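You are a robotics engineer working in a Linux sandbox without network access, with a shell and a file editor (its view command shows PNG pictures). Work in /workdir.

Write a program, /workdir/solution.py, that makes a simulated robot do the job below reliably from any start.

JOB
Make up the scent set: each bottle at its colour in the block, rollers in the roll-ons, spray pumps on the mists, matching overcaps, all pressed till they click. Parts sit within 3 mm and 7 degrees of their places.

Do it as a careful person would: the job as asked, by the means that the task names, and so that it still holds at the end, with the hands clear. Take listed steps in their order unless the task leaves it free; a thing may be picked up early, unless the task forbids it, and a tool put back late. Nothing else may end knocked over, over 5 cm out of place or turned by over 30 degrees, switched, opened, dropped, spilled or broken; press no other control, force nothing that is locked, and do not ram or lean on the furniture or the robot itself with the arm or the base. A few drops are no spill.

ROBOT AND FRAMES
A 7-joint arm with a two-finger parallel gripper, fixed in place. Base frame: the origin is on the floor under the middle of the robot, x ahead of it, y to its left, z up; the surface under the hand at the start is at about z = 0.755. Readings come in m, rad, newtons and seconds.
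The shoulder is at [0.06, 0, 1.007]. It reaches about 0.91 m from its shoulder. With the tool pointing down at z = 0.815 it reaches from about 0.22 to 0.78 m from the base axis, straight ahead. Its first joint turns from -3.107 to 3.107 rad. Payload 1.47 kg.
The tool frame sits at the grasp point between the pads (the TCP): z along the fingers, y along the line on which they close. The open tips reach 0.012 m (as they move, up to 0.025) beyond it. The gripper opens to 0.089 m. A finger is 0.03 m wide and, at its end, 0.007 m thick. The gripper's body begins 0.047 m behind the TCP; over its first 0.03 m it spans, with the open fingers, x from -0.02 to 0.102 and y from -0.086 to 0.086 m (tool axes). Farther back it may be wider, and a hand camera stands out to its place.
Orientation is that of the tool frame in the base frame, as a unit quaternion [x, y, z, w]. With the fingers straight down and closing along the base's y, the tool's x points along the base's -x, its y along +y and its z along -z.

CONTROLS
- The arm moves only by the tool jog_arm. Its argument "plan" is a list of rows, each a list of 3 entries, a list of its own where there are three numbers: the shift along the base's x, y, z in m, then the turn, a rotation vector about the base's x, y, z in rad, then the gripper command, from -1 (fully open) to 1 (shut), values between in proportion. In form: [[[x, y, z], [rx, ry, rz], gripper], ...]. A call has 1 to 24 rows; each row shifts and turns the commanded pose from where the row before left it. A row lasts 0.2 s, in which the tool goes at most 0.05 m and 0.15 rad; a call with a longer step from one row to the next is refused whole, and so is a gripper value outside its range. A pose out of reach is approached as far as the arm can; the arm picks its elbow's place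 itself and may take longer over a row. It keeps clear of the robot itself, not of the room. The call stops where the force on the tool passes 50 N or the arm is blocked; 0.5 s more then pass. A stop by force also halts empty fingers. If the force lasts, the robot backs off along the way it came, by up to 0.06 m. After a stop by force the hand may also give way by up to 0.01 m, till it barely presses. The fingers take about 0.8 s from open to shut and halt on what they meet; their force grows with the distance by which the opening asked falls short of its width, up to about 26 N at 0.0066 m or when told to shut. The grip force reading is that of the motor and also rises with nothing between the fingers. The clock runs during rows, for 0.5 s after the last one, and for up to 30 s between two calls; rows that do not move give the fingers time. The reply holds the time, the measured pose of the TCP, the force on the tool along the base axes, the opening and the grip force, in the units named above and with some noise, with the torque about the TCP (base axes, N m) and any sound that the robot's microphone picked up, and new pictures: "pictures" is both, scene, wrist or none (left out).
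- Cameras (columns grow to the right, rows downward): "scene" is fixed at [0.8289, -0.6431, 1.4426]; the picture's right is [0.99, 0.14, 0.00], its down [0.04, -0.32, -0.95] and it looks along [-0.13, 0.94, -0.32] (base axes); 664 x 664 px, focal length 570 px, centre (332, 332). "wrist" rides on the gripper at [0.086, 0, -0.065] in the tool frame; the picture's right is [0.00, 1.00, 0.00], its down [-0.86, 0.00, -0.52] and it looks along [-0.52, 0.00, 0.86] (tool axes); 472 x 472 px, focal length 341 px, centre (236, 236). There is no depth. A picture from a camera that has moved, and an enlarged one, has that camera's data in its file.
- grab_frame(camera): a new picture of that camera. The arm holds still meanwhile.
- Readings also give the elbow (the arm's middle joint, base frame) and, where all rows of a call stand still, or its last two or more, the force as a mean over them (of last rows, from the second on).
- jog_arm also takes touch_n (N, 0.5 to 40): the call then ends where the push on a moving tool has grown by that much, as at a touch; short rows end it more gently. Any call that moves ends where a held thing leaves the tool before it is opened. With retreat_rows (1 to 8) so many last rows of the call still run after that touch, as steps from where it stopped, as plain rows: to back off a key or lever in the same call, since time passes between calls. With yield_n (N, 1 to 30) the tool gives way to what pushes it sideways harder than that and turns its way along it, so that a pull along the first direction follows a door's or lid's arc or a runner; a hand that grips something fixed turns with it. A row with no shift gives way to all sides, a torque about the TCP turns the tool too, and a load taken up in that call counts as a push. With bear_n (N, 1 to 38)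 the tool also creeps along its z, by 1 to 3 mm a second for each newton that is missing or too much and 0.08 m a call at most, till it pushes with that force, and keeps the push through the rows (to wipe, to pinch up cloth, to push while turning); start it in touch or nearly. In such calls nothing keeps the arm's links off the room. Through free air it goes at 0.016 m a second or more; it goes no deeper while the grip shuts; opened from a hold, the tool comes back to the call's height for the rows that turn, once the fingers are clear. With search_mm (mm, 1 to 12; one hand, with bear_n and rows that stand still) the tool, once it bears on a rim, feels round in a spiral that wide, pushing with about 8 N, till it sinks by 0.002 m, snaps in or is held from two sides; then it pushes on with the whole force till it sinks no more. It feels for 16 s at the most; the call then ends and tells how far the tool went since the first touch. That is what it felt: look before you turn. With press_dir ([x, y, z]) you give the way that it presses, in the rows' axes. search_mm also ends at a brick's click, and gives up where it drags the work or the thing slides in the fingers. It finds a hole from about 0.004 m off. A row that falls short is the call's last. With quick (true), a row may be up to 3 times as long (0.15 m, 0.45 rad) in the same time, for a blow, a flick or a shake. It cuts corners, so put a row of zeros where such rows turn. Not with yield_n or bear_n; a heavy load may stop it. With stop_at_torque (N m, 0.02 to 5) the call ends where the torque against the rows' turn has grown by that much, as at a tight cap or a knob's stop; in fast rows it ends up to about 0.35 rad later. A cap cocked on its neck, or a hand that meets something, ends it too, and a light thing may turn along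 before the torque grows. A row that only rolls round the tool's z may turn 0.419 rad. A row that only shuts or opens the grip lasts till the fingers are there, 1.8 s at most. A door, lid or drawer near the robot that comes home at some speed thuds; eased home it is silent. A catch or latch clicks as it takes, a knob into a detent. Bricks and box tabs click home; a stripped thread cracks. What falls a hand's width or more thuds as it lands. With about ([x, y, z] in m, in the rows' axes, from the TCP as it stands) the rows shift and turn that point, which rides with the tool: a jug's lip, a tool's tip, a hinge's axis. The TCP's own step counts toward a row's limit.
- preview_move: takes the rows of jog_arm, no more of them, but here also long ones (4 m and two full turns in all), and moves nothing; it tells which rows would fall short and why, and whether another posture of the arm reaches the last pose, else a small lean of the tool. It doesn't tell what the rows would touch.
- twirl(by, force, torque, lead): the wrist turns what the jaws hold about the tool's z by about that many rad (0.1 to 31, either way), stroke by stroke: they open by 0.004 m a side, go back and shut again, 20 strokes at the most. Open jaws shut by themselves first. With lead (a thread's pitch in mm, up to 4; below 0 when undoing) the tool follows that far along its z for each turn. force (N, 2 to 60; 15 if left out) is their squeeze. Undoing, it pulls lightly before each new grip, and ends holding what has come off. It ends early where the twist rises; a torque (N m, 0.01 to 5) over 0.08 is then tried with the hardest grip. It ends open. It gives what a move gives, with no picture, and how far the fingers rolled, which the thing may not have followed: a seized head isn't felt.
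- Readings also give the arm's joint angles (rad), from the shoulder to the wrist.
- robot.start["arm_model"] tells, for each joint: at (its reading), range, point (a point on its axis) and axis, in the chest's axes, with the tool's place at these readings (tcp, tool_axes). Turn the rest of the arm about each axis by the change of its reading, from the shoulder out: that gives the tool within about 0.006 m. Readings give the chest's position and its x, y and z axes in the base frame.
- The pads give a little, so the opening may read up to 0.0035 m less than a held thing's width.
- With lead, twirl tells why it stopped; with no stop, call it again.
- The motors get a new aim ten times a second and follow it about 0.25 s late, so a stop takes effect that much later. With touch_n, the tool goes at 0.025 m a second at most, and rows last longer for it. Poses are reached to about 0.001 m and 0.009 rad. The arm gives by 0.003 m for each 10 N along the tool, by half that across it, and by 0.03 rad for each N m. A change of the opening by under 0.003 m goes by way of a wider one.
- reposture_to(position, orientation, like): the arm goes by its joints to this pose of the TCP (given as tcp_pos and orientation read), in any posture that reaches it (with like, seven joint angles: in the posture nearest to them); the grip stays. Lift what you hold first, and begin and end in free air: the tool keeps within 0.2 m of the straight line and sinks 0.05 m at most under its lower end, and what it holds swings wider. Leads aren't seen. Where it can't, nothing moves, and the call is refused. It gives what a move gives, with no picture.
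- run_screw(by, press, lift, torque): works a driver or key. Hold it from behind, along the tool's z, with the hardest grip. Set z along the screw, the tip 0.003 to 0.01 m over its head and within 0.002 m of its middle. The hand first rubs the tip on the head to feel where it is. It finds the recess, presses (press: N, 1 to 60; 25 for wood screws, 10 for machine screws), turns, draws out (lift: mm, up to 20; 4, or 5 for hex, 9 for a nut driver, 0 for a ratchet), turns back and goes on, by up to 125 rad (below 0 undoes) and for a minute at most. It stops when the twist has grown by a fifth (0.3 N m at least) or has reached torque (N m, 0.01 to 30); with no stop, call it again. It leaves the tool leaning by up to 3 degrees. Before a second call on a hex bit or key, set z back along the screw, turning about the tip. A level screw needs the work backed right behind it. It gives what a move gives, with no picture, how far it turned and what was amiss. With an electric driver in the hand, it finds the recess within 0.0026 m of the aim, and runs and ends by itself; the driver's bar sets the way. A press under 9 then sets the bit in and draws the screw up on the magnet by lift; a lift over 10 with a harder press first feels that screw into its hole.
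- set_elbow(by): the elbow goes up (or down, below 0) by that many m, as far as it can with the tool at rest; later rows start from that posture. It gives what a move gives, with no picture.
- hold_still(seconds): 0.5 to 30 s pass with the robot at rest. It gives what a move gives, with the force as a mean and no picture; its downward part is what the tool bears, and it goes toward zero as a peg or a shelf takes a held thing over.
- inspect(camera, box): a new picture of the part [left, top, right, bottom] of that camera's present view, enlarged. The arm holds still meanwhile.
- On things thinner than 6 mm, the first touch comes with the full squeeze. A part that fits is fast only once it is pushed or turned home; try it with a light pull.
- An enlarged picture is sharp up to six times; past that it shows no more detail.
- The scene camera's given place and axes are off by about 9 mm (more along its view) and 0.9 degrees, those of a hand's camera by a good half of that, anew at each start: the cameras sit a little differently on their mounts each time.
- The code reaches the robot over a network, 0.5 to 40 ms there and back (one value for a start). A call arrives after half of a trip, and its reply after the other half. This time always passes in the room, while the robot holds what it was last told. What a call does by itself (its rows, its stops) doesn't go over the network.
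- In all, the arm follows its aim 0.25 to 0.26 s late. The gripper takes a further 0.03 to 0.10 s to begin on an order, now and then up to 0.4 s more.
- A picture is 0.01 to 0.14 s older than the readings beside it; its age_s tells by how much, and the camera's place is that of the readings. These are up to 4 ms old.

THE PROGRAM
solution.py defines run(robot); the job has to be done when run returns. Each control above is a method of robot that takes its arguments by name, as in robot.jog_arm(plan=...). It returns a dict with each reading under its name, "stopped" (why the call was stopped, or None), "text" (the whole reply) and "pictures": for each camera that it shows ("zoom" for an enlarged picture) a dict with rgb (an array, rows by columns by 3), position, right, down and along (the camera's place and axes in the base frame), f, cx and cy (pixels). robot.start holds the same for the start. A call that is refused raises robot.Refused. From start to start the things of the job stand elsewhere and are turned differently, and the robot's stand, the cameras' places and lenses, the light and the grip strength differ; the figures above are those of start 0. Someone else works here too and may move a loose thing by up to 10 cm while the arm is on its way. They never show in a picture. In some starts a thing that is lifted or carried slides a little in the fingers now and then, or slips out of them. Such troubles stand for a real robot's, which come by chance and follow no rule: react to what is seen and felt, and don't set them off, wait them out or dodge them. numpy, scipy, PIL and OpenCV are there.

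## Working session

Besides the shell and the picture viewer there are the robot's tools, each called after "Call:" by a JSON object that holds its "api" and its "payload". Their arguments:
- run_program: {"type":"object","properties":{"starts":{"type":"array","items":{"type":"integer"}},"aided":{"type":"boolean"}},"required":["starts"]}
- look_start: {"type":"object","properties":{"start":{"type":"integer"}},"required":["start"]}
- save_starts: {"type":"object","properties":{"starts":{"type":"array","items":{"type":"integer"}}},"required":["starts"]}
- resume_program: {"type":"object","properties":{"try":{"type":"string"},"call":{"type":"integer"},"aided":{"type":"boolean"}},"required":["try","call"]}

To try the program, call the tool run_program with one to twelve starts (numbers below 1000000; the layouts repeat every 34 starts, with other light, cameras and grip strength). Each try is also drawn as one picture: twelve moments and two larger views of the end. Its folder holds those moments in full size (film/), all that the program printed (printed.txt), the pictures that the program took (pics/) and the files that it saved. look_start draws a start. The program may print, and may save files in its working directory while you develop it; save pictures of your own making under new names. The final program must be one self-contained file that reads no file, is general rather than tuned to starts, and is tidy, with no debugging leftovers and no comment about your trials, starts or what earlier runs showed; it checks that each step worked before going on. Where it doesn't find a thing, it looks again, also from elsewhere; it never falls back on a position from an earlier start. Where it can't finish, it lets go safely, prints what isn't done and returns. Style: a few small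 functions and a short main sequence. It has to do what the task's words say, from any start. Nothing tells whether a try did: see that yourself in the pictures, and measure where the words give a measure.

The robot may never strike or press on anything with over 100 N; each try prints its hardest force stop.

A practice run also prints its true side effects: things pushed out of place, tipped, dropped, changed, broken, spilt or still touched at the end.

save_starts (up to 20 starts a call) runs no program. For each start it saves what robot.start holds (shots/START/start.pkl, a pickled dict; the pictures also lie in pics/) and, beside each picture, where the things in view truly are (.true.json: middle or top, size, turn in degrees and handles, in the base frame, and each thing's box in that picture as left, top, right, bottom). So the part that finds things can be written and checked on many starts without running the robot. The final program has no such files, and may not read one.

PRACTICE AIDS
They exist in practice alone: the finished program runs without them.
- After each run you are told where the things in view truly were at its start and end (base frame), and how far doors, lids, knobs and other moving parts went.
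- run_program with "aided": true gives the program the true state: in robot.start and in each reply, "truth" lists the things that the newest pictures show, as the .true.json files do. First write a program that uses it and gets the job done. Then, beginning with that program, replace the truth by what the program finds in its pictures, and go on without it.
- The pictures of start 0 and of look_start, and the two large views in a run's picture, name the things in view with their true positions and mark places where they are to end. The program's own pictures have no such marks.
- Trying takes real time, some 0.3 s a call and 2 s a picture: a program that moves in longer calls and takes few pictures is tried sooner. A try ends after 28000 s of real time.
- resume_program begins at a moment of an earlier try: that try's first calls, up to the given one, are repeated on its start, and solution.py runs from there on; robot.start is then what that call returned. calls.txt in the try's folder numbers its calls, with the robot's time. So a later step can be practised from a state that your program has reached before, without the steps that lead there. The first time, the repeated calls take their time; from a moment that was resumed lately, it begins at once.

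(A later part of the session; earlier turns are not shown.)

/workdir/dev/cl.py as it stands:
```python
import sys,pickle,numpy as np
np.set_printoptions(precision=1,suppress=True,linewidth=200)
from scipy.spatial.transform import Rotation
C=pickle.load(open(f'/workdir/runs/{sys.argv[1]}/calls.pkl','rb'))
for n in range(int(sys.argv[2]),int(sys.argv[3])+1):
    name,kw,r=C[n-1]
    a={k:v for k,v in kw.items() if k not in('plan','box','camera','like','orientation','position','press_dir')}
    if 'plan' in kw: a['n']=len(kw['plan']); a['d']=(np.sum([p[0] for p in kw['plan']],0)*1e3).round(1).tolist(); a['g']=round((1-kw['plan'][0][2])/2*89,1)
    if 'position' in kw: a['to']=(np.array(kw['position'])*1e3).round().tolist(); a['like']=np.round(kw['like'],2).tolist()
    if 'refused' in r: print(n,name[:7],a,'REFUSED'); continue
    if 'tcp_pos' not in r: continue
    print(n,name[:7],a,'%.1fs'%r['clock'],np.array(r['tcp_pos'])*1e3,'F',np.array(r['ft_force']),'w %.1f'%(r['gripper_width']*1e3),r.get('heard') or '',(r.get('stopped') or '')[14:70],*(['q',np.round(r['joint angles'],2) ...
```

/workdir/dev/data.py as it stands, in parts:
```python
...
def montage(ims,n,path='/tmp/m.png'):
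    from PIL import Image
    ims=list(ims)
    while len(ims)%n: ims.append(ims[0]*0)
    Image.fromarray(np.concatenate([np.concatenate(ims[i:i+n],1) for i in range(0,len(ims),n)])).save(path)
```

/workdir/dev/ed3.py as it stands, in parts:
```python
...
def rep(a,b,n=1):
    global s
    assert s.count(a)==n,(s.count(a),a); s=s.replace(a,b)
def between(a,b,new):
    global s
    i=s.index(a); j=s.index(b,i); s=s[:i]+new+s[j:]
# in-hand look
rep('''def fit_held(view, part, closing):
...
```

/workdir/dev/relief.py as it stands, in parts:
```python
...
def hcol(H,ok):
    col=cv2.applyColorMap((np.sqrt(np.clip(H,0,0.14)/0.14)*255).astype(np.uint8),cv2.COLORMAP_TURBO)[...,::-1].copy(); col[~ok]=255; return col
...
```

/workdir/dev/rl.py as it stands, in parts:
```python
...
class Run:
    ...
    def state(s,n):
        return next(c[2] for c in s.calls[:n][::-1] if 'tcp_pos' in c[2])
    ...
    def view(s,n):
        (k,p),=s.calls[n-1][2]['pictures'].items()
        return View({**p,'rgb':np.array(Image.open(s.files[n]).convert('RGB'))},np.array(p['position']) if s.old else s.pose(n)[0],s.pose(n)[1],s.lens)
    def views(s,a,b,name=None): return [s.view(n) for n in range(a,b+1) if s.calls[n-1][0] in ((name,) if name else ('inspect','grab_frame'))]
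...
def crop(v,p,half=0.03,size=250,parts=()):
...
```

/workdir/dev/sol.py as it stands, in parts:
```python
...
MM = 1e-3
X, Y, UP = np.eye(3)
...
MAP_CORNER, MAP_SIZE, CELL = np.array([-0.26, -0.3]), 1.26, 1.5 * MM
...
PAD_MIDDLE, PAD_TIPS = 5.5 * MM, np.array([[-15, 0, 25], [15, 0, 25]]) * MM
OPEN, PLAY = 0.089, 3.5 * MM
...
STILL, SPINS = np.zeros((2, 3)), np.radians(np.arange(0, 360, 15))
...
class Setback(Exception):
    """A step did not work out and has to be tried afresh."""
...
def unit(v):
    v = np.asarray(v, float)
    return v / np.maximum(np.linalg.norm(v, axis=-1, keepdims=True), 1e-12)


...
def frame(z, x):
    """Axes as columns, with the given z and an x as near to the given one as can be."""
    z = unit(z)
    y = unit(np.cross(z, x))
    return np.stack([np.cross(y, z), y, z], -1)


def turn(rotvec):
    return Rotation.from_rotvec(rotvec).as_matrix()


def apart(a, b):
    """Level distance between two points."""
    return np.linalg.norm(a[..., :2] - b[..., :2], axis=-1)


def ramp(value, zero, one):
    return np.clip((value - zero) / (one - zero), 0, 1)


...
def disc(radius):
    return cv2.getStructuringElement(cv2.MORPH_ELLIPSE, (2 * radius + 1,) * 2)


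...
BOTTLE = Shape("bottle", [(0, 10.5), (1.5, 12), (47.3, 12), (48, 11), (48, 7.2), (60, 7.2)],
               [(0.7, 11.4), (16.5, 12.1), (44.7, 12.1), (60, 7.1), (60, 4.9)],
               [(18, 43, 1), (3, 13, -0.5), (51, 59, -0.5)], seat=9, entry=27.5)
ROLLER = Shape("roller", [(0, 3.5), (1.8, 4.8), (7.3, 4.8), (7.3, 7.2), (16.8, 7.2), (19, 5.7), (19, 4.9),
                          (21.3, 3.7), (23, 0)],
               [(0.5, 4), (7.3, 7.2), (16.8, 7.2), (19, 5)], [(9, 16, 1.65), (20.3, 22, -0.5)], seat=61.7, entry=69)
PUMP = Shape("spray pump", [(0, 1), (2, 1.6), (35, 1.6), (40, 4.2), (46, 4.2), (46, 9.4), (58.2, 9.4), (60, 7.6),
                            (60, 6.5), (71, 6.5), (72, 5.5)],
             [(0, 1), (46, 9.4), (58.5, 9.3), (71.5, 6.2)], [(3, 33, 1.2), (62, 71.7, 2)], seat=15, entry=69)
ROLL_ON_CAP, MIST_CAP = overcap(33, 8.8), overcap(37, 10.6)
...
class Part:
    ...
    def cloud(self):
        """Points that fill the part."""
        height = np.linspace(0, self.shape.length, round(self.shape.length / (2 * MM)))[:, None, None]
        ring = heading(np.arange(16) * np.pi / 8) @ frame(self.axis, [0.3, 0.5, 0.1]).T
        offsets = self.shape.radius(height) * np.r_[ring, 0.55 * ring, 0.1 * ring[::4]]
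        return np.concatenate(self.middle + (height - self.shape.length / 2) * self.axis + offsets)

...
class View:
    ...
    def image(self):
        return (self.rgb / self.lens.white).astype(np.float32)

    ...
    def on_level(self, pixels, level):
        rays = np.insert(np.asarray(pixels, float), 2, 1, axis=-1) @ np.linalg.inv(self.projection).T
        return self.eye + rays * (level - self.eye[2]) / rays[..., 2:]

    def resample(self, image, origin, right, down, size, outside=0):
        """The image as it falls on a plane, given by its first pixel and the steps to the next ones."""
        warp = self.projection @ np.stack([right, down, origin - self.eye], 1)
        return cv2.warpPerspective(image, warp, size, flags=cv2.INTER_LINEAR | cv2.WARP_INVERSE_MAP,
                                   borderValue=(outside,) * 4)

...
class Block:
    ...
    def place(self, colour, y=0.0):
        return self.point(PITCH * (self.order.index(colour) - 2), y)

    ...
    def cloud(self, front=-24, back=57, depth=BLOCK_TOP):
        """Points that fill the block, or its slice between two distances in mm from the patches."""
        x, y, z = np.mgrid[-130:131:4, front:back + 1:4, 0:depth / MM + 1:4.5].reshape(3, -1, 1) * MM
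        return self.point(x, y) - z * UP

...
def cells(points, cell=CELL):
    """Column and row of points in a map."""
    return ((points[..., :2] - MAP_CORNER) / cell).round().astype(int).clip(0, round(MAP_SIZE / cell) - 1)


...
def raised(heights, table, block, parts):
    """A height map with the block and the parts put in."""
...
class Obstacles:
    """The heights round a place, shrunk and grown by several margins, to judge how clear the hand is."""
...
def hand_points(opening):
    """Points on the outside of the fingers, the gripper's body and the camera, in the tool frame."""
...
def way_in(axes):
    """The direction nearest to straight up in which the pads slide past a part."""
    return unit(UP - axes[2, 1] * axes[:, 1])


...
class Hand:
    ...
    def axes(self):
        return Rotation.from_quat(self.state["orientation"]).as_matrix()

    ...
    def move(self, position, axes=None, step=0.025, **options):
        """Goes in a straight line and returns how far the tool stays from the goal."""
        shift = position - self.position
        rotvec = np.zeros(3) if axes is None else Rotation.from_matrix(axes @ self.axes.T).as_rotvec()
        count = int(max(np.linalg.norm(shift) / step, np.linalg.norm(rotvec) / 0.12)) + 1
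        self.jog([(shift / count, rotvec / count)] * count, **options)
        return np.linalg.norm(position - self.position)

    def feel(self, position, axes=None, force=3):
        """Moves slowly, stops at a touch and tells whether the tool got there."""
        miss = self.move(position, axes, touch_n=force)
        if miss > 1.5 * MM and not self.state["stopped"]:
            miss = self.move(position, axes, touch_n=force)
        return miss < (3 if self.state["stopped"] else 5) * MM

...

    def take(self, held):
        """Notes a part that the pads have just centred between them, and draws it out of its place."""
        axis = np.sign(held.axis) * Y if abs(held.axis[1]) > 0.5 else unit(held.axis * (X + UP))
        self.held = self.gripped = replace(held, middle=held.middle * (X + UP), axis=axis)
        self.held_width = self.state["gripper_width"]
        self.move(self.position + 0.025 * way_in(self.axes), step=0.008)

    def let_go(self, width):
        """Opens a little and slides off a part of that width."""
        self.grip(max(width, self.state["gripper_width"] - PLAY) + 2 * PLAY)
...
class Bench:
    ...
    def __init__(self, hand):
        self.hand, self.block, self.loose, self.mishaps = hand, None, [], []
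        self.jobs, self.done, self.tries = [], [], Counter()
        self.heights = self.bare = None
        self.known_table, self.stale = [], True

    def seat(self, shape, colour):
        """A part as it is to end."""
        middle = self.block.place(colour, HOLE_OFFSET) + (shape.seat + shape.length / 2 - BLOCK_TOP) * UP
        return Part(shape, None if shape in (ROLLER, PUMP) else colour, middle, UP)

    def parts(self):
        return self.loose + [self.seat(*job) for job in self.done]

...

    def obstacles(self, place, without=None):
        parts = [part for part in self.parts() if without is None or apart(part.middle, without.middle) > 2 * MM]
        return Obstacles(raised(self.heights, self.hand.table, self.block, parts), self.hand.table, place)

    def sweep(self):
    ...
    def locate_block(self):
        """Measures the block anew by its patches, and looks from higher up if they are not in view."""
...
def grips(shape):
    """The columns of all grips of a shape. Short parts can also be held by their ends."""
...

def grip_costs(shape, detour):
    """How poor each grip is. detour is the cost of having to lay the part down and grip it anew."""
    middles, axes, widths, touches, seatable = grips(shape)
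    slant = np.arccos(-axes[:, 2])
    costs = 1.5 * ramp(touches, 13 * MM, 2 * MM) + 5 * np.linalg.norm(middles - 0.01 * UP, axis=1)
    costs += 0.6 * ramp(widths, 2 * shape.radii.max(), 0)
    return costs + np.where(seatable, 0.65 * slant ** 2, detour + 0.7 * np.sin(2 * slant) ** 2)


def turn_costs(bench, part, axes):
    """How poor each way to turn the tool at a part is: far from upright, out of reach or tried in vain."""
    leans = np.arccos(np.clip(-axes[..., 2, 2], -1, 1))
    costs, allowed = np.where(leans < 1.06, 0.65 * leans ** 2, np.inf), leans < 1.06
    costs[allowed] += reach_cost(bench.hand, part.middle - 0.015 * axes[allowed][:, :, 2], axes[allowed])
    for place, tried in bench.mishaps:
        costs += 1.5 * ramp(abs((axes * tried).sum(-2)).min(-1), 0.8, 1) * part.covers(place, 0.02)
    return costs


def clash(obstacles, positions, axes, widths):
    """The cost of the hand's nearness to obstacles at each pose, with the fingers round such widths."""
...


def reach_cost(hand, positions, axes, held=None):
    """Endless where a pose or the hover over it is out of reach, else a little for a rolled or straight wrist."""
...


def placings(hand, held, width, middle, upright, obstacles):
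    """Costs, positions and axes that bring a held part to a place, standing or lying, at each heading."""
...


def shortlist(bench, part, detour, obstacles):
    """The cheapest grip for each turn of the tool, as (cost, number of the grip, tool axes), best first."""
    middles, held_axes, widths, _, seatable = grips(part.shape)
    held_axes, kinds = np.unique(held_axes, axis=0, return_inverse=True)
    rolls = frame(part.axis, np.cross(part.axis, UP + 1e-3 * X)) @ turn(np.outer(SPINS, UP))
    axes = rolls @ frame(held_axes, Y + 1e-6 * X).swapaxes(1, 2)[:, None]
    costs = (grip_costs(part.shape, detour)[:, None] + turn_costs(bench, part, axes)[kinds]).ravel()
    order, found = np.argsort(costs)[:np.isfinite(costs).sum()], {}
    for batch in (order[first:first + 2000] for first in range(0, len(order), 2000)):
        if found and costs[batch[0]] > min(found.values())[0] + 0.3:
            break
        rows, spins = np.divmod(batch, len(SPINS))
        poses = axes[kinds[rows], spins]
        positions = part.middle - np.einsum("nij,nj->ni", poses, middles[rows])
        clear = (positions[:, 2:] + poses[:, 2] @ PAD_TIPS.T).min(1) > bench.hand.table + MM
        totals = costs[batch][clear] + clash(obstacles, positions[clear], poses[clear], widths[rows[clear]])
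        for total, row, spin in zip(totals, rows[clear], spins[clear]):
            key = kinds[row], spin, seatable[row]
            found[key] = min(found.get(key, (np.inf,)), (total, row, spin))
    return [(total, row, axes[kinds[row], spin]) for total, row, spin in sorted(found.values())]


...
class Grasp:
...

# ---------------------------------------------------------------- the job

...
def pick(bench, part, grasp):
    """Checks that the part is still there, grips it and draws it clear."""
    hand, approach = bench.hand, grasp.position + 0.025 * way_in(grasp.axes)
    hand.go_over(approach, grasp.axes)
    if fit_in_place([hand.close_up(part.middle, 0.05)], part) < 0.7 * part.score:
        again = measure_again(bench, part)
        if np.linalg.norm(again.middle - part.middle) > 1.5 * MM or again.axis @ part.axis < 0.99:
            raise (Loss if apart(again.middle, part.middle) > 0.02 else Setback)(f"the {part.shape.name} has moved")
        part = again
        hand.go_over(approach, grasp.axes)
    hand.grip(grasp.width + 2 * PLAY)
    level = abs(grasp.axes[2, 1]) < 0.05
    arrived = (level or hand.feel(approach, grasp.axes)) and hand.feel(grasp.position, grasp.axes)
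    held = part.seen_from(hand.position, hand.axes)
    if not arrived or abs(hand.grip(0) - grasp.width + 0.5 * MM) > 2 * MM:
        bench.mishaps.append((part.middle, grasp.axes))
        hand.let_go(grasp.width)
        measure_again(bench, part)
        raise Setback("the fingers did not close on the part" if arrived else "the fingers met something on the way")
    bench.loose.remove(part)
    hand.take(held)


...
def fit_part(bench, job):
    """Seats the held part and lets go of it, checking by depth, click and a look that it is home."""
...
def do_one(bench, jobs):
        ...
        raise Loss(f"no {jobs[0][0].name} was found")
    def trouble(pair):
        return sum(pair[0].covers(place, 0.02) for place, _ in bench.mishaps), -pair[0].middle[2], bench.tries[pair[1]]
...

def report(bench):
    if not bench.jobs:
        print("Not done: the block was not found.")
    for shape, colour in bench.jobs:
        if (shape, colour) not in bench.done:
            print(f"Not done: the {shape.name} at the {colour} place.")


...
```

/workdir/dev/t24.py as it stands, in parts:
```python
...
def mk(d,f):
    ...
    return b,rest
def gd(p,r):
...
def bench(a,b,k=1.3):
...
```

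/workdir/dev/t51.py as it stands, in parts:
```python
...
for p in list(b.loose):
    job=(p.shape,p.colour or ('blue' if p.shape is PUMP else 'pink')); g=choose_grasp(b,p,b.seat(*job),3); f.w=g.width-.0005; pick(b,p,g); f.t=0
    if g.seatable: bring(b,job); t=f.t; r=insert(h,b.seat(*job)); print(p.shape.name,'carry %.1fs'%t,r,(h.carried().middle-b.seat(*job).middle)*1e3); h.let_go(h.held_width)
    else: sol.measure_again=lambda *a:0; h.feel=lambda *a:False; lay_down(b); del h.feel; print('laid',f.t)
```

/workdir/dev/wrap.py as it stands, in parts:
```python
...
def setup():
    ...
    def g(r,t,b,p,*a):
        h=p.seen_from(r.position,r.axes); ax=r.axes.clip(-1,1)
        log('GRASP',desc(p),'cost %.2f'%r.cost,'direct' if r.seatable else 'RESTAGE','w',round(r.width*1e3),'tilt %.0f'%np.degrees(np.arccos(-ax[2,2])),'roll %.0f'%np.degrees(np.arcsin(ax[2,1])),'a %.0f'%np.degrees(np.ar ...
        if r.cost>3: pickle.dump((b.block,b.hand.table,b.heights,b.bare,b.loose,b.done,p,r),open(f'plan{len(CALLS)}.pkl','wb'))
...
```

View /tmp/m.png

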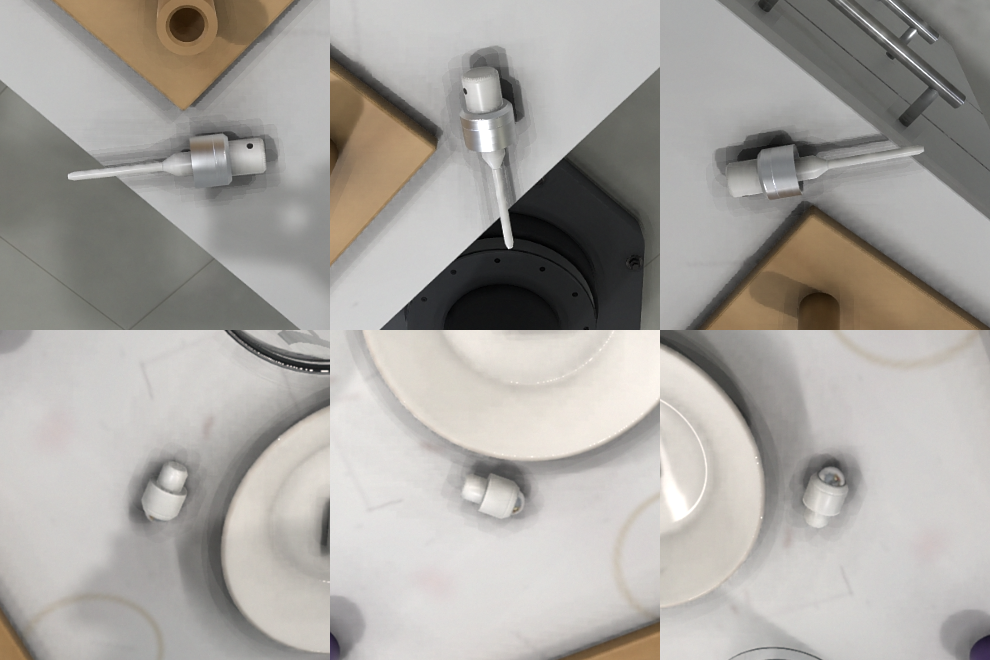

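```bash
cd /workdir/dev; cat > t60.py <<'E'
from t24 import *
import sol
def load(d,n):
    b,_=mk(d,'survey%d'%Run(d).surveys[0])
    b.block,b.hand.table,b.heights,b.bare,b.loose,b.done,p,g=pickle.load(open(f'/workdir/runs/{d}/plan{n}.pkl','rb'))
    S=lambda s:next(x for x in (BOTTLE,ROLLER,PUMP,ROLL_ON_CAP,MIST_CAP) if x.length==s.length)
    for q in b.loose: q.shape=S(q.shape)
    p.shape=S(p.shape); b.done=[(S(s),c) for s,c in b.done]
    return b,p,g
def local(b,p,g=None,half=45,k=5):
    H=raised(b.heights,b.hand.table,b.block,[q for q in b.parts() if q is not p]); im=hcol(H,H>0); im[(H==0)&b.bare]=(90,90,90)
    c=cells(p.middle); im=im[c[1]-half:c[1]+half,c[0]-half:c[0]+half]; im=cv2.resize(im,None,fx=k,fy=k,interpolation=cv2.INTER_NEAREST)
    uv=lambda P:(((P[:,:2]-MAP_CORNER)/CELL-(c-half)+.5)*k).astype(int)
    for u in uv(p.cloud()): cv2.circle(im,tuple(u),1,(255,255,255),-1)
    if g:
        P=g.position+hand_points(g.width+2*PLAY)@g.axes.T
        for u,z in zip(uv(P),P[:,2]-b.hand.table):
            if z<.035: cv2.circle(im,tuple(u),2,(255,0,0) if z<.01 else (255,0,255) if z<.02 else (0,0,0),-1)
    return im[::-1]
if __name__=='__main__':
    ims=[]
    for d,ns in (('015_start114',(511,532)),('015_start102',(557,579,600))):
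        for n in ns:
            b,p,g=load(d,n); print(d,n,*gd(p,g)); ims.append(local(b,p,g))
    montage(ims,3)
    b,p,g=load('015_start114',532); seat=b.seat(PUMP,'purple')
    at=b.obstacles(p.middle,p)
    for det in (3,4.5):
        L=shortlist(b,p,det,at); print(det,len(L),[(round(c,2),bool(grips(PUMP)[4][r])) for c,r,a in L[:12]])
E
OMP_NUM_THREADS=1 python t60.py; python lg.py 015_start102 597 620 | cut -c1-150; cat relief.py | grep -A8 "def hcol"
```

```text
015_start114 511 cost 4.59 RESTAGE w 19 tilt 0 roll -0 a 90 [-14.    0.   17.5]
015_start114 532 cost 10.63 direct w 19 tilt 42 roll 30 a 60 [-19.    0.   32.5]
015_start102 557 cost 11.32 direct w 14 tilt 37 roll 15 a -53 [-10.   -0.   25.5]
015_start102 579 cost 12.64 direct w 14 tilt 36 roll -0 a -53 [-10.   -0.   25.5]
015_start102 600 cost 13.99 direct w 14 tilt 59 roll -0 a -30 [-10.   -0.   23.5]
3 21 [(np.float64(2.67), True), (np.float64(4.0), True), (np.float64(4.58), False), (np.float64(5.63), False), (np.float64(5.98), False), (np.float64(10.22), True), (np.float64(10.43), True), (np.float64(10.44), True), (np.float64(10.51), True), (np.float64(10.55), True), (np.float64(10.59), True), (np.float64(10.67), True)]
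4.5 21 [(np.float64(2.67), True), (np.float64(4.0), True), (np.float64(6.08), False), (np.float64(7.13), False), (np.float64(7.48), False), (np.float64(10.22), True), (np.float64(10.43), True), (np.float64(10.44), True), (np.float64(10.51), True), (np.float64(10.55), True), (np.float64(10.59), True), (np.float64(10.67), True)]
597 fit [716.8 279.2 762.8] -> roller [716.8 279.3 762.8] ax 89 sc 0.67 3 ~roller d[-0.2 0.3 0.8] tilt 90
597 SETBACK met something on the way
600 block [366. 446.9 782.2] -39.44
600 GRASP roller [716.8 279.3 762.8] ax 89 sc 0.67 cost 13.99 direct w 14 tilt 59 roll -0 a -30 [-10. -0. 23.5] t 2.9
603 inplace1 0.64 roller [716.8 279.3 762.8] ax 89 sc 0.67 ~roller d[-0.2 0.3 0.8] tilt 90
607 picked w 14.0
612 unconfirmed
616 block [365.5 446.9 782.2] -39.38
620 held roller [461.4 404.8 872.7] ax 0 sc 0.67 ~roller d[0.4 0.8 0.7] tilt 1
def hcol(H,ok):
    col=cv2.applyColorMap((np.sqrt(np.clip(H,0,0.14)/0.14)*255).astype(np.uint8),cv2.COLORMAP_TURBO)[...,::-1].copy(); col[~ok]=255; return col
def relief2(views,g,z0,dark,signed=False,FL=0.012,NB=2.5,PB=0.6,K=0.5,WIN=0.6):
    fe=[]; big=Grid(g.origin+g.n*g.cell/2,g.n*g.cell/2+0.06,g.cell); zr=z0+0.025
    for v in views:
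        k=v.f/(v.c[2]-z0)*g.cell; img=v.image()
        if v.f<400: img[dark]=0
        if k>1.3: img=blur(img,0.4*k)
        w=big.warp(v,np.log(img+0.1)+3*(img>0)-np.log(0.1)*(img==0),zr); ok=cv2.erode((w[...,1]>0.5).astype(np.uint8),np.ones((9,9)))>0
```

View /tmp/m.png

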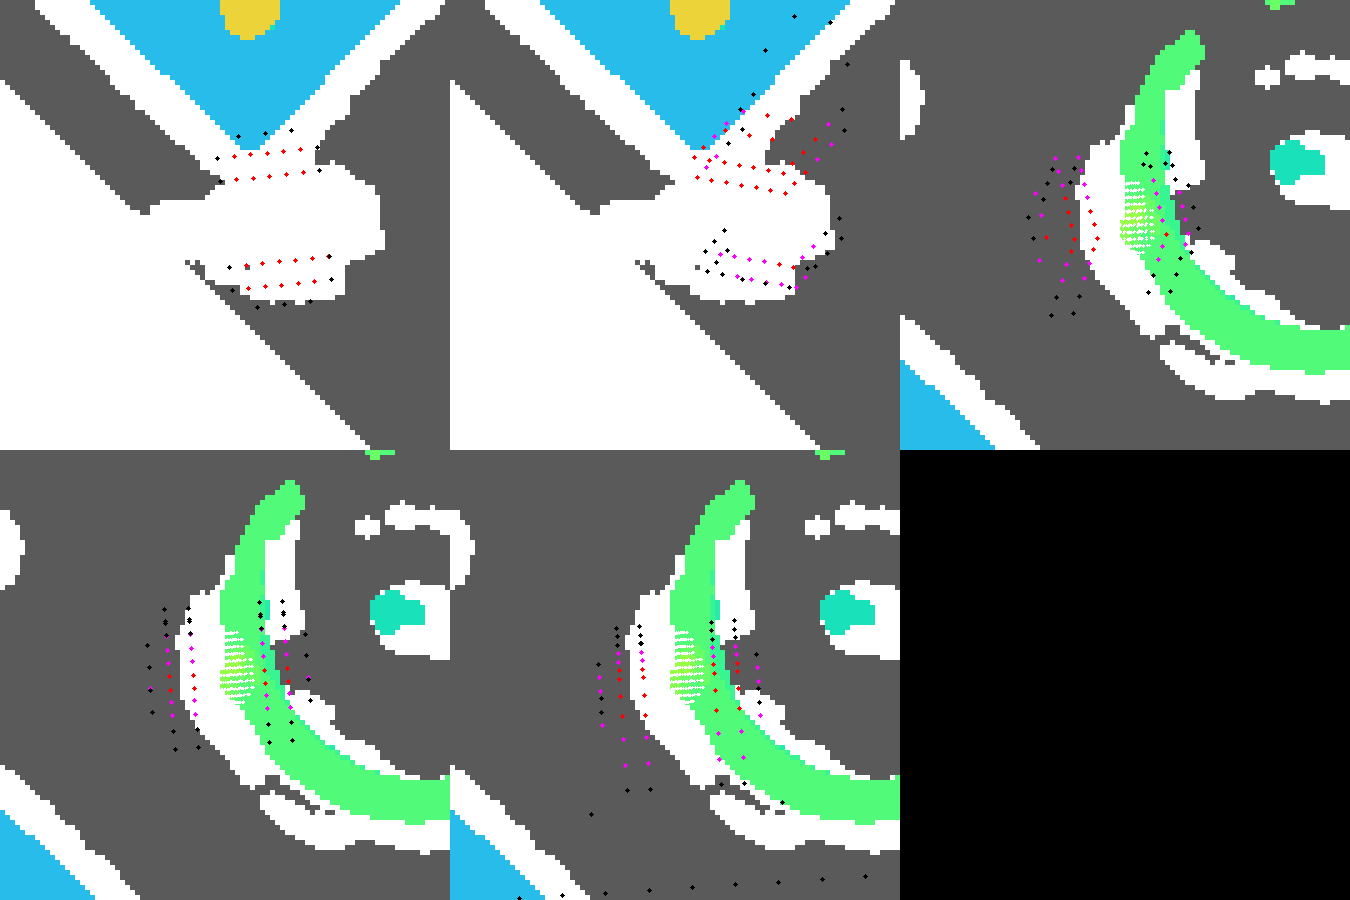

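```bash
cd /workdir/dev; cat > t61.py <<'E'
from t24 import *
r=Run('015_start102')
last=None
for n,c in enumerate(r.calls):
    for o in c[2].get('truth') or []:
        if any(k in o['name'] for k in('dish','stir')):
            key=(o['name'],tuple(np.round(o['centre'],3)))
            if key not in globals().setdefault('seen',set()): seen.add(key); print(n+1,{k:v for k,v in o.items() if k!='box'})
ims=[]
for n in (560,603,620):
    pass
for n in range(550,640):
    if n in r.files: print(n,r.calls[n-1][0],end='; ')
p=[740,279,770]
ims=[crop(r.view(n),p,.09,400) for n in (560,603) if n in r.files]
vs=[v for v in r.views(742,858,'grab_frame')]
vs.sort(key=lambda v:apart(v.eye,np.array(p)*1e-3)); ims+=[crop(v,p,.12,400) for v in vs[:2]]
montage(ims,2)
E
OMP_NUM_THREADS=1 python t61.py; python cl.py 015_start102 600 612 | cut -c1-200
```

```text
554 inspect; 557 grab_frame; 560 inspect; 570 inspect; 573 inspect; 576 inspect; 579 grab_frame; 582 inspect; 591 inspect; 594 inspect; 597 inspect; 600 grab_frame; 603 inspect; 612 grab_frame; 616 grab_frame; 620 inspect; 627 inspect; 630 grab_frame; 633 inspect; 601 repostu {'to': [718.0, 264.0, 935.0], 'like': [-0.13, 0.91, 0.41, 1.14, 0.78, 1.19, -1.84]} 786.3s [717.2 264.6 935.1] F [-0.2 -0.6  0.8] w 88.8  
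602 jog_arm {'n': 4, 'd': [0.6, -0.3, -49.7], 'g': 89.0} 787.8s [718.  264.4 886. ] F [-0.5 -1.1  0. ] w 88.8  
604 jog_arm {'n': 1, 'd': [0.0, 0.0, 0.0], 'g': 21.4} 789.2s [718.  264.2 885.9] F [0.1 0.  0.4] w 21.5  
605 jog_arm {'touch_n': 3, 'n': 5, 'd': [-0.2, 0.1, -102.5], 'g': 21.4} 793.8s [718.1 263.6 783.3] F [-0.2  0.5  0.2] w 21.5  
606 jog_arm {'n': 1, 'd': [0.0, 0.0, 0.0], 'g': 0.0} 795.0s [718.1 263.6 783.3] F [-0.9 -0.7  0. ] w 14.0  
607 jog_arm {'n': 4, 'd': [0.1, 0.0, 25.0], 'g': 0.0} 796.3s [717.5 263.8 807.9] F [0.1 0.1 0.1] w 14.0  
608 jog_arm {'n': 4, 'd': [0.0, 0.0, 79.6], 'g': 0.0} 797.9s [717.3 264.7 888.1] F [ 0.2 -0.1  0. ] w 14.0  
609 jog_arm {'n': 24, 'd': [-227.6, 143.0, 8.3], 'g': 0.0} 803.3s [490.2 408.1 896.6] F [ 0.5 -1.2  0.6] w 14.0  
610 jog_arm {'n': 3, 'd': [-28.4, 17.9, -7.5], 'g': 0.0} 804.4s [462.3 425.9 888.2] F [-0.1  0.   0.2] w 14.0  
611 jog_arm {'n': 1, 'd': [-1.0, -0.3, 0.7], 'g': 0.0} 805.2s [460.5 426.8 889.4] F [-0.4  0.   0.1] w 14.0  
```

View /tmp/m.png

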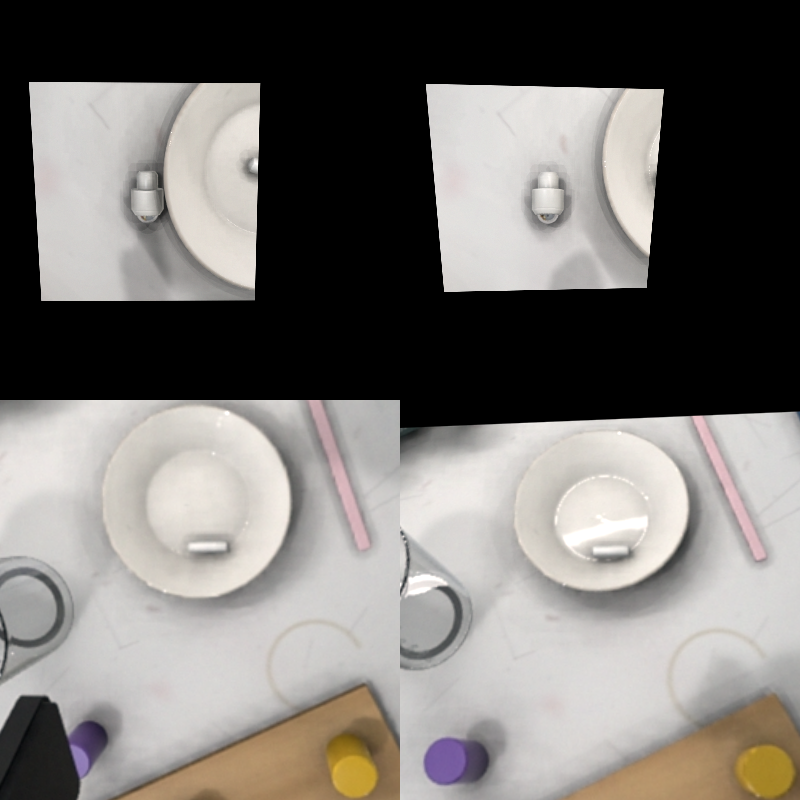

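```bash
cd /workdir/dev; cat > t62.py <<'E'
from t60 import *
r=Run('015_start102')
b,p,g=load('015_start102',557); print(p.middle*1e3,p.axis)
ns=[n for n in r.files if n<557 and r.calls[n-1][0]=='inspect' and np.linalg.norm(r.view(n).on_level([r.view(n).rgb.shape[1]/2]*2,.765)[:2]-p.middle[:2])<.03]
print(ns)
ims=[]
for h in (0.024,0.028,0.032):
    acc=[]
    for n in ns[:3]:
        v=r.view(n); o=np.r_[p.middle[:2]+[-.03,.04],b.hand.table+h]
        acc.append(v.resample(v.image()[...,1].copy(),o,X*.2e-3,-Y*.2e-3,(400,400)))
    im=(np.dstack(acc)*200).clip(0,255).astype(np.uint8); cv2.circle(im,(150,200),3,(0,0,0),-1); cv2.line(im,(186,180),(186,220),(0,0,0),1); ims.append(im)
montage(ims,3)
at=b.obstacles(p.middle,p); M,A,W,T,S=grips(ROLLER)
L=shortlist(b,p,3,at)
for c,row,ax in L[:10]: print(round(c,2),S[row],M[row]*1e3,A[row],'tilt %.0f roll %.0f'%(np.degrees(np.arccos(-ax[2,2])),np.degrees(np.arcsin(ax[2,1]))))
print([ (round(c,2),M[row]*1e3,ax[:,2]) for c,row,ax in L if A[row][1]>.5])
E
OMP_NUM_THREADS=1 python t62.py
```

```text
[716.9 279.2 762.7] [ 0. -1.  0.]
[249, 252, 255, 366, 369, 372, 375, 378, 381]
10.31 True [-10.    0.   23.5] [-0.5  0.  -0.9] tilt 59 roll 15
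10.38 True [-8.   0.  23.5] [-0.6  0.  -0.8] tilt 51 roll 15
10.39 True [ 9.  -0.  24.5] [ 0.7  0.  -0.7] tilt 44 roll -15
10.42 True [-9.   0.  24.5] [-0.7  0.  -0.7] tilt 44 roll 15
10.43 True [ 8.  -0.  23.5] [ 0.6  0.  -0.8] tilt 51 roll -15
10.44 True [ 8.  -0.  23.5] [ 0.6  0.  -0.8] tilt 50 roll 0
10.46 True [-8.   0.  23.5] [-0.6  0.  -0.8] tilt 50 roll -0
10.46 True [10.  -0.  25.5] [ 0.8  0.  -0.6] tilt 37 roll -15
10.48 True [-10.    0.   25.5] [-0.8  0.  -0.6] tilt 37 roll 15
10.48 True [ 9.  -0.  24.5] [ 0.7  0.  -0.7] tilt 42 roll 0
[(np.float64(12.59), array([ 0.,  0., 22.]), array([ 0.3, -0. , -1. ])), (np.float64(12.88), array([-9.,  0., 22.]), array([ 0.5, -0. , -0.9])), (np.float64(13.54), array([-12.,   0.,  22.]), array([ 0.7, -0. , -0.7])), (np.float64(13.81), array([-12.,   0.,  22.]), array([ 0.9,  0. , -0.5]))]
```

View /tmp/m.png

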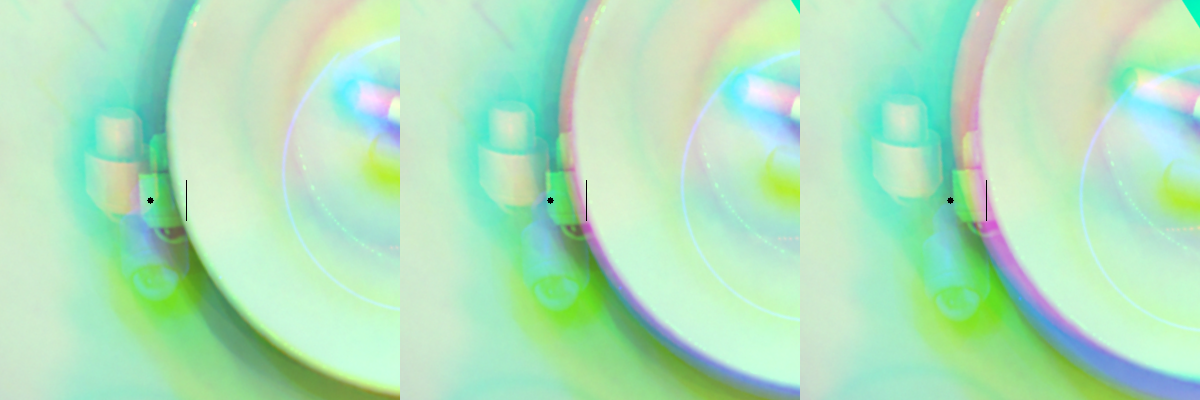

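```bash
cd /workdir/dev; cp sol.py sol_v6.py; cat > ed9.py <<'E'
exec(open('ed3.py').read().split('# in-hand look')[0])
between('def grip_costs(','def turn_costs(','''def grip_costs(shape, direct):
    """How poor each grip is for going directly to the seat, or else for laying the part down."""
    middles, axes, widths, touches, seatable = grips(shape)
    slant = np.arccos(-axes[:, 2])
    costs = 1.5 * ramp(touches, 13 * MM, 2 * MM) + 5 * np.linalg.norm(middles - 0.01 * UP, axis=1)
    costs += 0.6 * ramp(widths, 2 * shape.radii.max(), 0)
    return costs + (np.where(seatable, 0.65 * slant ** 2, np.inf) if direct else 0.7 * np.sin(2 * slant) ** 2)


''')
between('def shortlist(','# ---------------------------------------------------------------- the job','''def side_step(axes, side):
    """From a grasp to where the hand comes down: beside it in the plane of the pads, or right at it for side 0."""
    return side * 11 * MM * unit(np.cross(axes[..., 1], UP)) + abs(side) * 2 * MM * UP


def shortlist(bench, part, obstacles, direct, side):
    """The cheapest grip for each turn of the tool, as (cost, number of the grip, tool axes), best first."""
    middles, held_axes, widths = grips(part.shape)[:3]
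    held_axes, kinds = np.unique(held_axes, axis=0, return_inverse=True)
    rolls = frame(part.axis, np.cross(part.axis, UP + 1e-3 * X)) @ turn(np.outer(SPINS, UP))
    axes = rolls @ frame(held_axes, Y + 1e-6 * X).swapaxes(1, 2)[:, None]
    costs = (grip_costs(part.shape, direct)[:, None] + turn_costs(bench, part, axes)[kinds]).ravel()
    order, found = np.argsort(costs)[:np.isfinite(costs).sum()], {}
    for batch in (order[first:first + 2000] for first in range(0, len(order), 2000)):
        if found and costs[batch[0]] > min(found.values())[0] + 0.3:
            break
        rows, spins = np.divmod(batch, len(SPINS))
        poses = axes[kinds[rows], spins]
        positions = part.middle - np.einsum("nij,nj->ni", poses, middles[rows])
        clear = (positions[:, 2:] + poses[:, 2] @ PAD_TIPS.T).min(1) > bench.hand.table + MM
        entries = positions + side_step(poses, side)
        totals = costs[batch][clear] + clash(obstacles, entries[clear], poses[clear], widths[rows[clear]])
        for total, row, spin in zip(totals, rows[clear], spins[clear]):
            found[kinds[row], spin] = min(found.get((kinds[row], spin), (np.inf,)), (total, row, spin))
    return [(total, row, axes[kinds[row], spin]) for total, row, spin in sorted(found.values())]


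@dataclass
class Grasp:
    cost: float
    position: np.ndarray = None
    axes: np.ndarray = None
    aside: np.ndarray = None
    width: float = 0.0
    direct: bool = False


def choose_grasp(bench, part, seat):
    """The grasp that is best at the part, on the way in and, if it goes directly there, at its seat.

    It costs extra to lay the part down first, and to come in from the side, as under an overhang.
    """
    middles, held_axes, widths = grips(part.shape)[:3]
    at_part, at_seat, best = bench.obstacles(part.middle, part), bench.obstacles(seat.middle, seat), Grasp(np.inf)
    for side, direct in product((0, -1, 1), (True, False)):
        extra = 3 * abs(side) + (0 if direct else 3 + 1.5 * bench.detours)
        for cost, row, axes in shortlist(bench, part, at_part, direct, side)[:40] if extra < best.cost else []:
            if cost + extra > best.cost:
                break
            held, position = replace(part, middle=middles[row], axis=held_axes[row]), part.middle - axes @ middles[row]
            approach = position + side_step(axes, side) + 0.02 * way_in(axes)
            cost += extra + reach_cost(bench.hand, position[None], axes[None], held)[0]
            cost += 0.5 * clash(at_part, approach[None], axes[None], widths[row])[0]
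            if direct:
                cost += placings(bench.hand, held, widths[row], seat.middle, True, at_seat)[0].min()
            if cost < best.cost:
                best = Grasp(cost, position, axes, side_step(axes, side), widths[row], direct)
    if best.position is None:
        raise Setback(f"no grasp of the {part.shape.name} is in reach")
    return best


''')
rep('''    hand, approach = bench.hand, grasp.position + 0.025 * way_in(grasp.axes)
''','''    hand, approach = bench.hand, grasp.position + grasp.aside + 0.025 * way_in(grasp.axes)
''')
rep('''    level = abs(grasp.axes[2, 1]) < 0.05
    arrived = (level or hand.feel(approach, grasp.axes)) and hand.feel(grasp.position, grasp.axes)
''','''    path = [approach] if abs(grasp.axes[2, 1]) > 0.05 else []
    path += [grasp.position + grasp.aside] if grasp.aside.any() else []
    arrived = all(hand.feel(stop, grasp.axes) for stop in [*path, grasp.position])
''')
rep('''    hand.take(held)
''','''    hand.take(held, grasp.aside)
''')
rep('''    def take(self, held):
''','''    def take(self, held, aside):
''')
rep('''        self.held_width = self.state["gripper_width"]
        self.move(self.position + 0.025 * way_in(self.axes), step=0.008)
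''','''        self.held_width = self.state["gripper_width"]
        if aside.any():
            self.move(self.position + aside, step=0.004)
        self.move(self.position + 0.025 * way_in(self.axes), step=0.008)
''')
rep('''        self.jobs, self.done, self.tries = [], [], Counter()
''','''        self.jobs, self.done, self.tries, self.detours = [], [], Counter(), 0
''')
rep('''    def obstacles(self, place, without=None):
        parts = [part for part in self.parts() if without is None or apart(part.middle, without.middle) > 2 * MM]
        return Obstacles(raised(self.heights, self.hand.table, self.block, parts), self.hand.table, place)
''','''    def trouble(self, place):
        """How many grasps have failed near a place."""
        return sum(apart(place, failed) < 0.02 for failed, _ in self.mishaps)

    def obstacles(self, place, without=None):
        """What is in the way round a place. It is taken to be a little larger where grasps have failed."""
        parts = [part for part in self.parts() if without is None or apart(part.middle, without.middle) > 2 * MM]
        heights = cv2.dilate(self.heights, disc(min(self.trouble(place), 2)))
        return Obstacles(raised(heights, self.hand.table, self.block, parts), self.hand.table, place)
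''')
between('''    def trouble(pair):''','''def report(''','''    part, job = min(pairs, key=lambda pair: (bench.trouble(pair[0].middle), -pair[0].middle[2], bench.tries[pair[1]]))
    bench.tries[job] += 1
    bench.locate_block()
    grasp = choose_grasp(bench, part, bench.seat(*job))
    pick(bench, part, grasp)
    bench.detours += 1
    if grasp.direct:
        fit_part(bench, job)
        bench.detours = 0


''')
open('sol.py','w').write(s)
E
python ed9.py; sed -i 's/r\.seatable/r.direct/g; s/g\.seatable/g.direct/g' wrap.py t24.py t51.py; sed -i "s/'w',round(r.width\*1e3),'tilt/'SIDE'*bool(r.aside.any())+'w',round(r.width*1e3),'tilt/" wrap.py; sed -i 's/b.seat(\*job),3)/b.seat(*job))/' t51.py
cat > t63.py <<'E'
from t60 import *
import time
ims=[]
for d,n,col in (('015_start114',511,'purple'),('015_start102',557,'green')):
    b,p,g=load(d,n)
    for k in range(3):
        t=time.time(); g=choose_grasp(b,p,b.seat(p.shape,col)); print(d,k,*gd(p,g),g.aside*1e3,'%.1fs'%(time.time()-t)); ims.append(local(b,p,g)); b.mishaps.append((p.middle,g.axes))
montage(ims,3)
E
OMP_NUM_THREADS=1 python t63.py
```

```text
015_start114 0 cost 3.60 RESTAGE w 3 tilt 0 roll -0 a 90 [17.  -0.  16.5] [0. 0. 0.] 2.5s
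015_start114 1 cost 4.90 RESTAGE w 3 tilt 15 roll 15 a 90 [17.   0.  20.5] [0. 0. 0.] 3.2s
015_start114 2 cost 5.35 RESTAGE w 3 tilt 38 roll -0 a 53 [17.   0.  14.5] [0. 0. 0.] 3.6s
015_start102 0 cost 11.32 direct w 14 tilt 37 roll 15 a -53 [-10.   -0.   25.5] [0. 0. 0.] 6.8s
015_start102 1 cost 12.01 direct w 14 tilt 59 roll -15 a -30 [-12.    0.   25.5] [0. 0. 0.] 6.2s
015_start102 2 cost 14.29 direct w 14 tilt 54 roll 45 a -53 [-8.   0.  25.5] [0. 0. 0.] 8.0s
```

View /tmp/m.png

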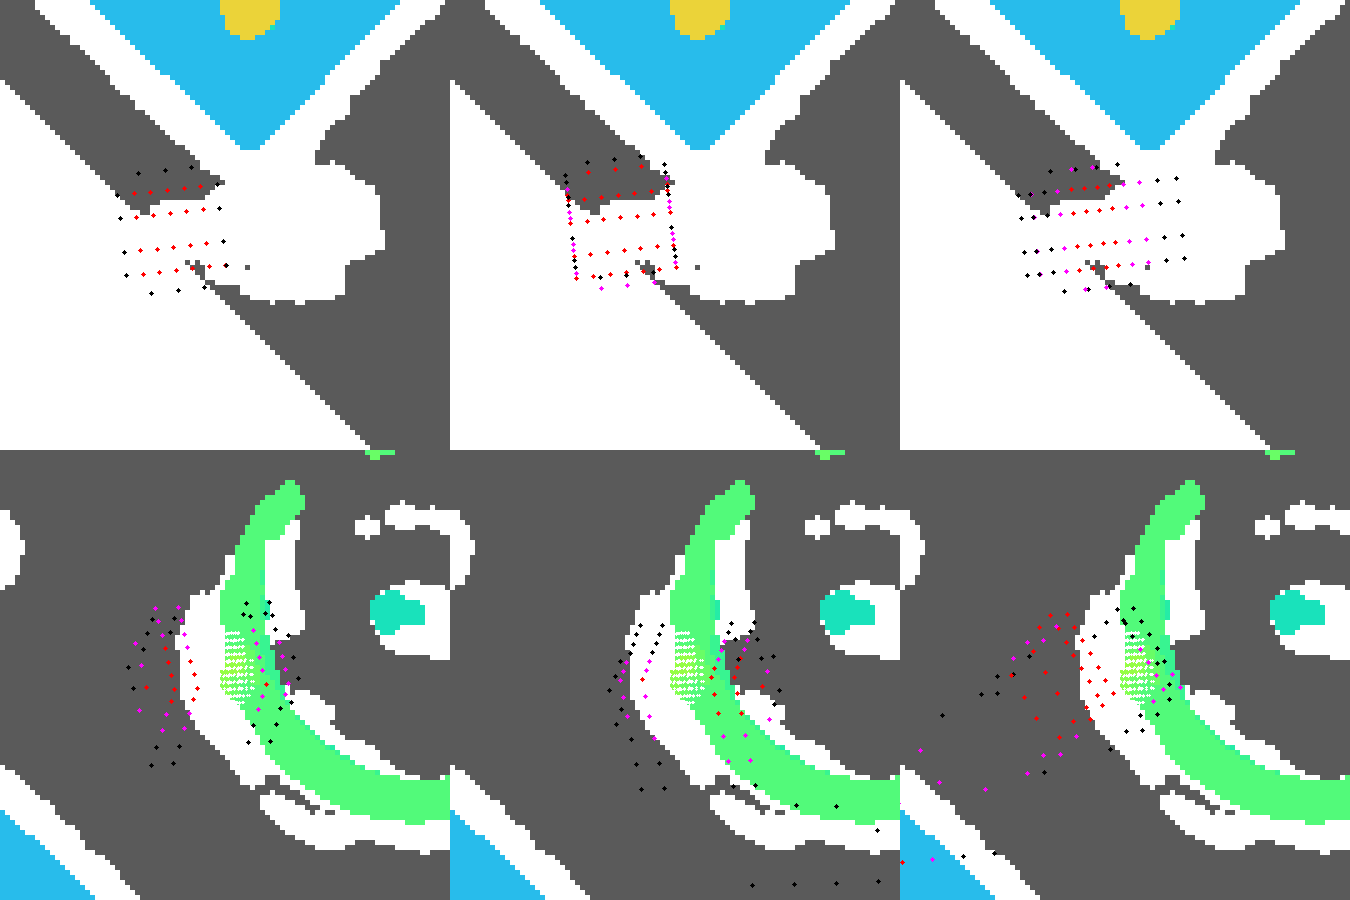

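```bash
cd /workdir/dev; grep -h "GRASP" ../runs/01[2345]_*/log.txt | grep -c "w 3 "; grep -h "GRASP" ../runs/01[2345]_*/log.txt | grep RESTAGE | sed 's/.*GRASP \([a-z]*\).*cost \([0-9.]*\) RESTAGE w \([0-9]*\) .* a \([-0-9]*\) .*/\1 w\3 a\4/' | sort | uniq -c; cat > t64.py <<'E'
from t60 import *
import sol
b,p,g=load('015_start102',557); at=b.obstacles(p.middle,p); M,A,W,T,S=grips(ROLLER)
ims=[]
for step in (11,15,18,22):
    sol.side_step=lambda axes,side: side*step*MM*unit(np.cross(axes[...,1],UP))+abs(side)*2*MM*UP
    for side in (-1,1):
      for direct in (True,False):
        L=shortlist(b,p,at,direct,side); print(step,side,direct,[(round(c,2),(M[row]*1e3).round().tolist(),round(W[row]*1e3),round(np.degrees(np.arccos(-ax[2,2])))) for c,row,ax in L[:2]])
    g=choose_grasp(b,p,b.seat(ROLLER,'green')); print(*gd(p,g),g.aside*1e3)
E
OMP_NUM_THREADS=1 python t64.py | sed 's/np.float64//g'
```

```text
30
      2 bottle w24 a-90
      1 bottle w24 a105
      3 bottle w24 a112
      2 bottle w24 a120
      3 bottle w24 a128
      3 bottle w24 a142
      1 bottle w24 a150
      1 bottle w24 a75
      6 bottle w24 a82
      2 bottle w24 a90
      1 overca w25 a112
     13 overca w25 a90
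      4 overca w25 a98
      1 roller w14 a-90
      1 roller w14 a90
      1 roller w23 a-80
      2 spray w13 a-90
      1 spray w13 a-98
      1 spray w19 a-120
      1 spray w19 a-90
     11 spray w19 a90
      2 spray w3 a-105
      1 spray w3 a-82
      7 spray w3 a-90
      1 spray w3 a105
      1 spray w3 a60
      2 spray w3 a82
     15 spray w3 a90
      1 spray w3 a98
11 -1 True [((10.08), [-10.0, 0.0, 24.0], 14, 59), ((10.09), [-12.0, 0.0, 24.0], 14, 51)]
11 -1 False [((4.94), [-11.0, 0.0, 20.0], 14, 12), ((5.23), [-14.0, 0.0, 24.0], 14, 16)]
11 1 True [((10.14), [9.0, -0.0, 24.0], 14, 44), ((10.19), [10.0, -0.0, 26.0], 14, 37)]
11 1 False [((4.96), [11.0, -0.0, 20.0], 14, 12), ((5.2), [14.0, -0.0, 24.0], 14, 15)]
cost 11.32 direct w 14 tilt 37 roll 15 a -53 [-10.   -0.   25.5] [0. 0. 0.]
15 -1 True [((5.93), [-11.0, 0.0, 24.0], 14, 51), ((9.97), [-9.0, 0.0, 24.0], 14, 44)]
15 -1 False [((4.68), [-7.0, 0.0, 20.0], 14, 12), ((5.05), [-9.0, 0.0, 20.0], 14, 20)]
15 1 True [((10.02), [9.0, -0.0, 24.0], 14, 42), ((10.04), [10.0, -0.0, 26.0], 14, 35)]
15 1 False [((4.7), [7.0, -0.0, 20.0], 14, 12), ((4.85), [0.0, 0.0, 22.0], 23, 15)]
cost 11.16 RESTAGE w 23 tilt 15 roll 3 a -45 [-0.  0. 22.] [-15.   -0.6   2. ]
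18 -1 True [((5.92), [-10.0, 0.0, 26.0], 14, 42), ((5.93), [-10.0, 0.0, 26.0], 14, 35)]
18 -1 False [((4.68), [-5.0, 0.0, 20.0], 14, 12), ((5.0), [-7.0, 0.0, 20.0], 14, 20)]
18 1 True [((5.93), [10.0, -0.0, 26.0], 14, 35), ((9.52), [10.0, -0.0, 26.0], 14, 42)]
18 1 False [((2.85), [0.0, 0.0, 22.0], 23, 15), ((4.69), [5.0, -0.0, 20.0], 14, 12)]
cost 9.09 RESTAGE w 23 tilt 15 roll 3 a -45 [-0.  0. 22.] [-18.   -0.8   2. ]
22 -1 True [((5.89), [-11.0, 0.0, 24.0], 14, 42), ((5.92), [-12.0, 0.0, 24.0], 14, 50)]
22 -1 False [((4.67), [-3.0, 0.0, 20.0], 14, 12), ((5.0), [-7.0, 0.0, 20.0], 14, 20)]
22 1 True [((5.92), [8.0, -0.0, 26.0], 14, 35), ((9.52), [10.0, -0.0, 26.0], 14, 42)]
22 1 False [((1.95), [0.0, 0.0, 22.0], 23, 15), ((4.68), [3.0, -0.0, 20.0], 14, 12)]
cost 8.19 RESTAGE w 23 tilt 15 roll 3 a -45 [-0.  0. 22.] [-22.   -0.9   2. ]
```

```bash
cd /workdir/dev; sed -i 's/return side \* 11 \* MM \* unit/return side * 20 * MM * unit/' sol.py; cat > t65.py <<'E'
from t60 import *
import glob,os,time
b0,p,g=load('015_start102',557); ims=[]
for f in sorted(glob.glob('/workdir/runs/01[2-5]_start*/survey*.pkl')):
    d=f.split('/')[-2]
    if int(d.split('start')[1])%34: continue
    b,_=mk(d,os.path.basename(f)[:-4]); b.loose=[q for q in b.loose if apart(q.middle,p.middle)>.01]+[p]
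    t=time.time(); g=choose_grasp(b,p,b.seat(ROLLER,'green')); print(f[14:],*gd(p,g),g.aside*1e3,'%.1f'%(time.time()-t)); ims.append(cv2.resize(local(b,p,g),(330,330)))
montage(ims,4)
E
OMP_NUM_THREADS=1 python t65.py
```

```text
012_start34/survey272.pkl cost 8.96 RESTAGE w 23 tilt 15 roll 3 a -45 [-3. -0. 22.] [-20.   -0.8   2. ] 4.6
012_start34/survey611.pkl cost 8.96 RESTAGE w 23 tilt 15 roll 3 a -45 [-3. -0. 22.] [-20.   -0.8   2. ] 4.4
014_start68/survey1028.pkl cost 8.18 RESTAGE w 23 tilt 15 roll 3 a -45 [-0.  0. 22.] [-20.   -0.8   2. ] 5.3
014_start68/survey363.pkl cost 8.18 RESTAGE w 23 tilt 15 roll 3 a -45 [-0.  0. 22.] [-20.   -0.8   2. ] 6.0
014_start68/survey776.pkl cost 9.02 direct w 14 tilt 57 roll -0 a -30 [-10.    0.   23.5] [-0.8 20.   2. ] 6.2
015_start102/survey399.pkl cost 9.09 RESTAGE w 23 tilt 15 roll 3 a -45 [-0.  0. 22.] [-20.   -0.8   2. ] 6.9
015_start102/survey858.pkl cost 5.70 direct w 14 tilt 44 roll -15 a 45 [11.   0.  24.5] [  1.1 -20.    2. ] 2.3
```

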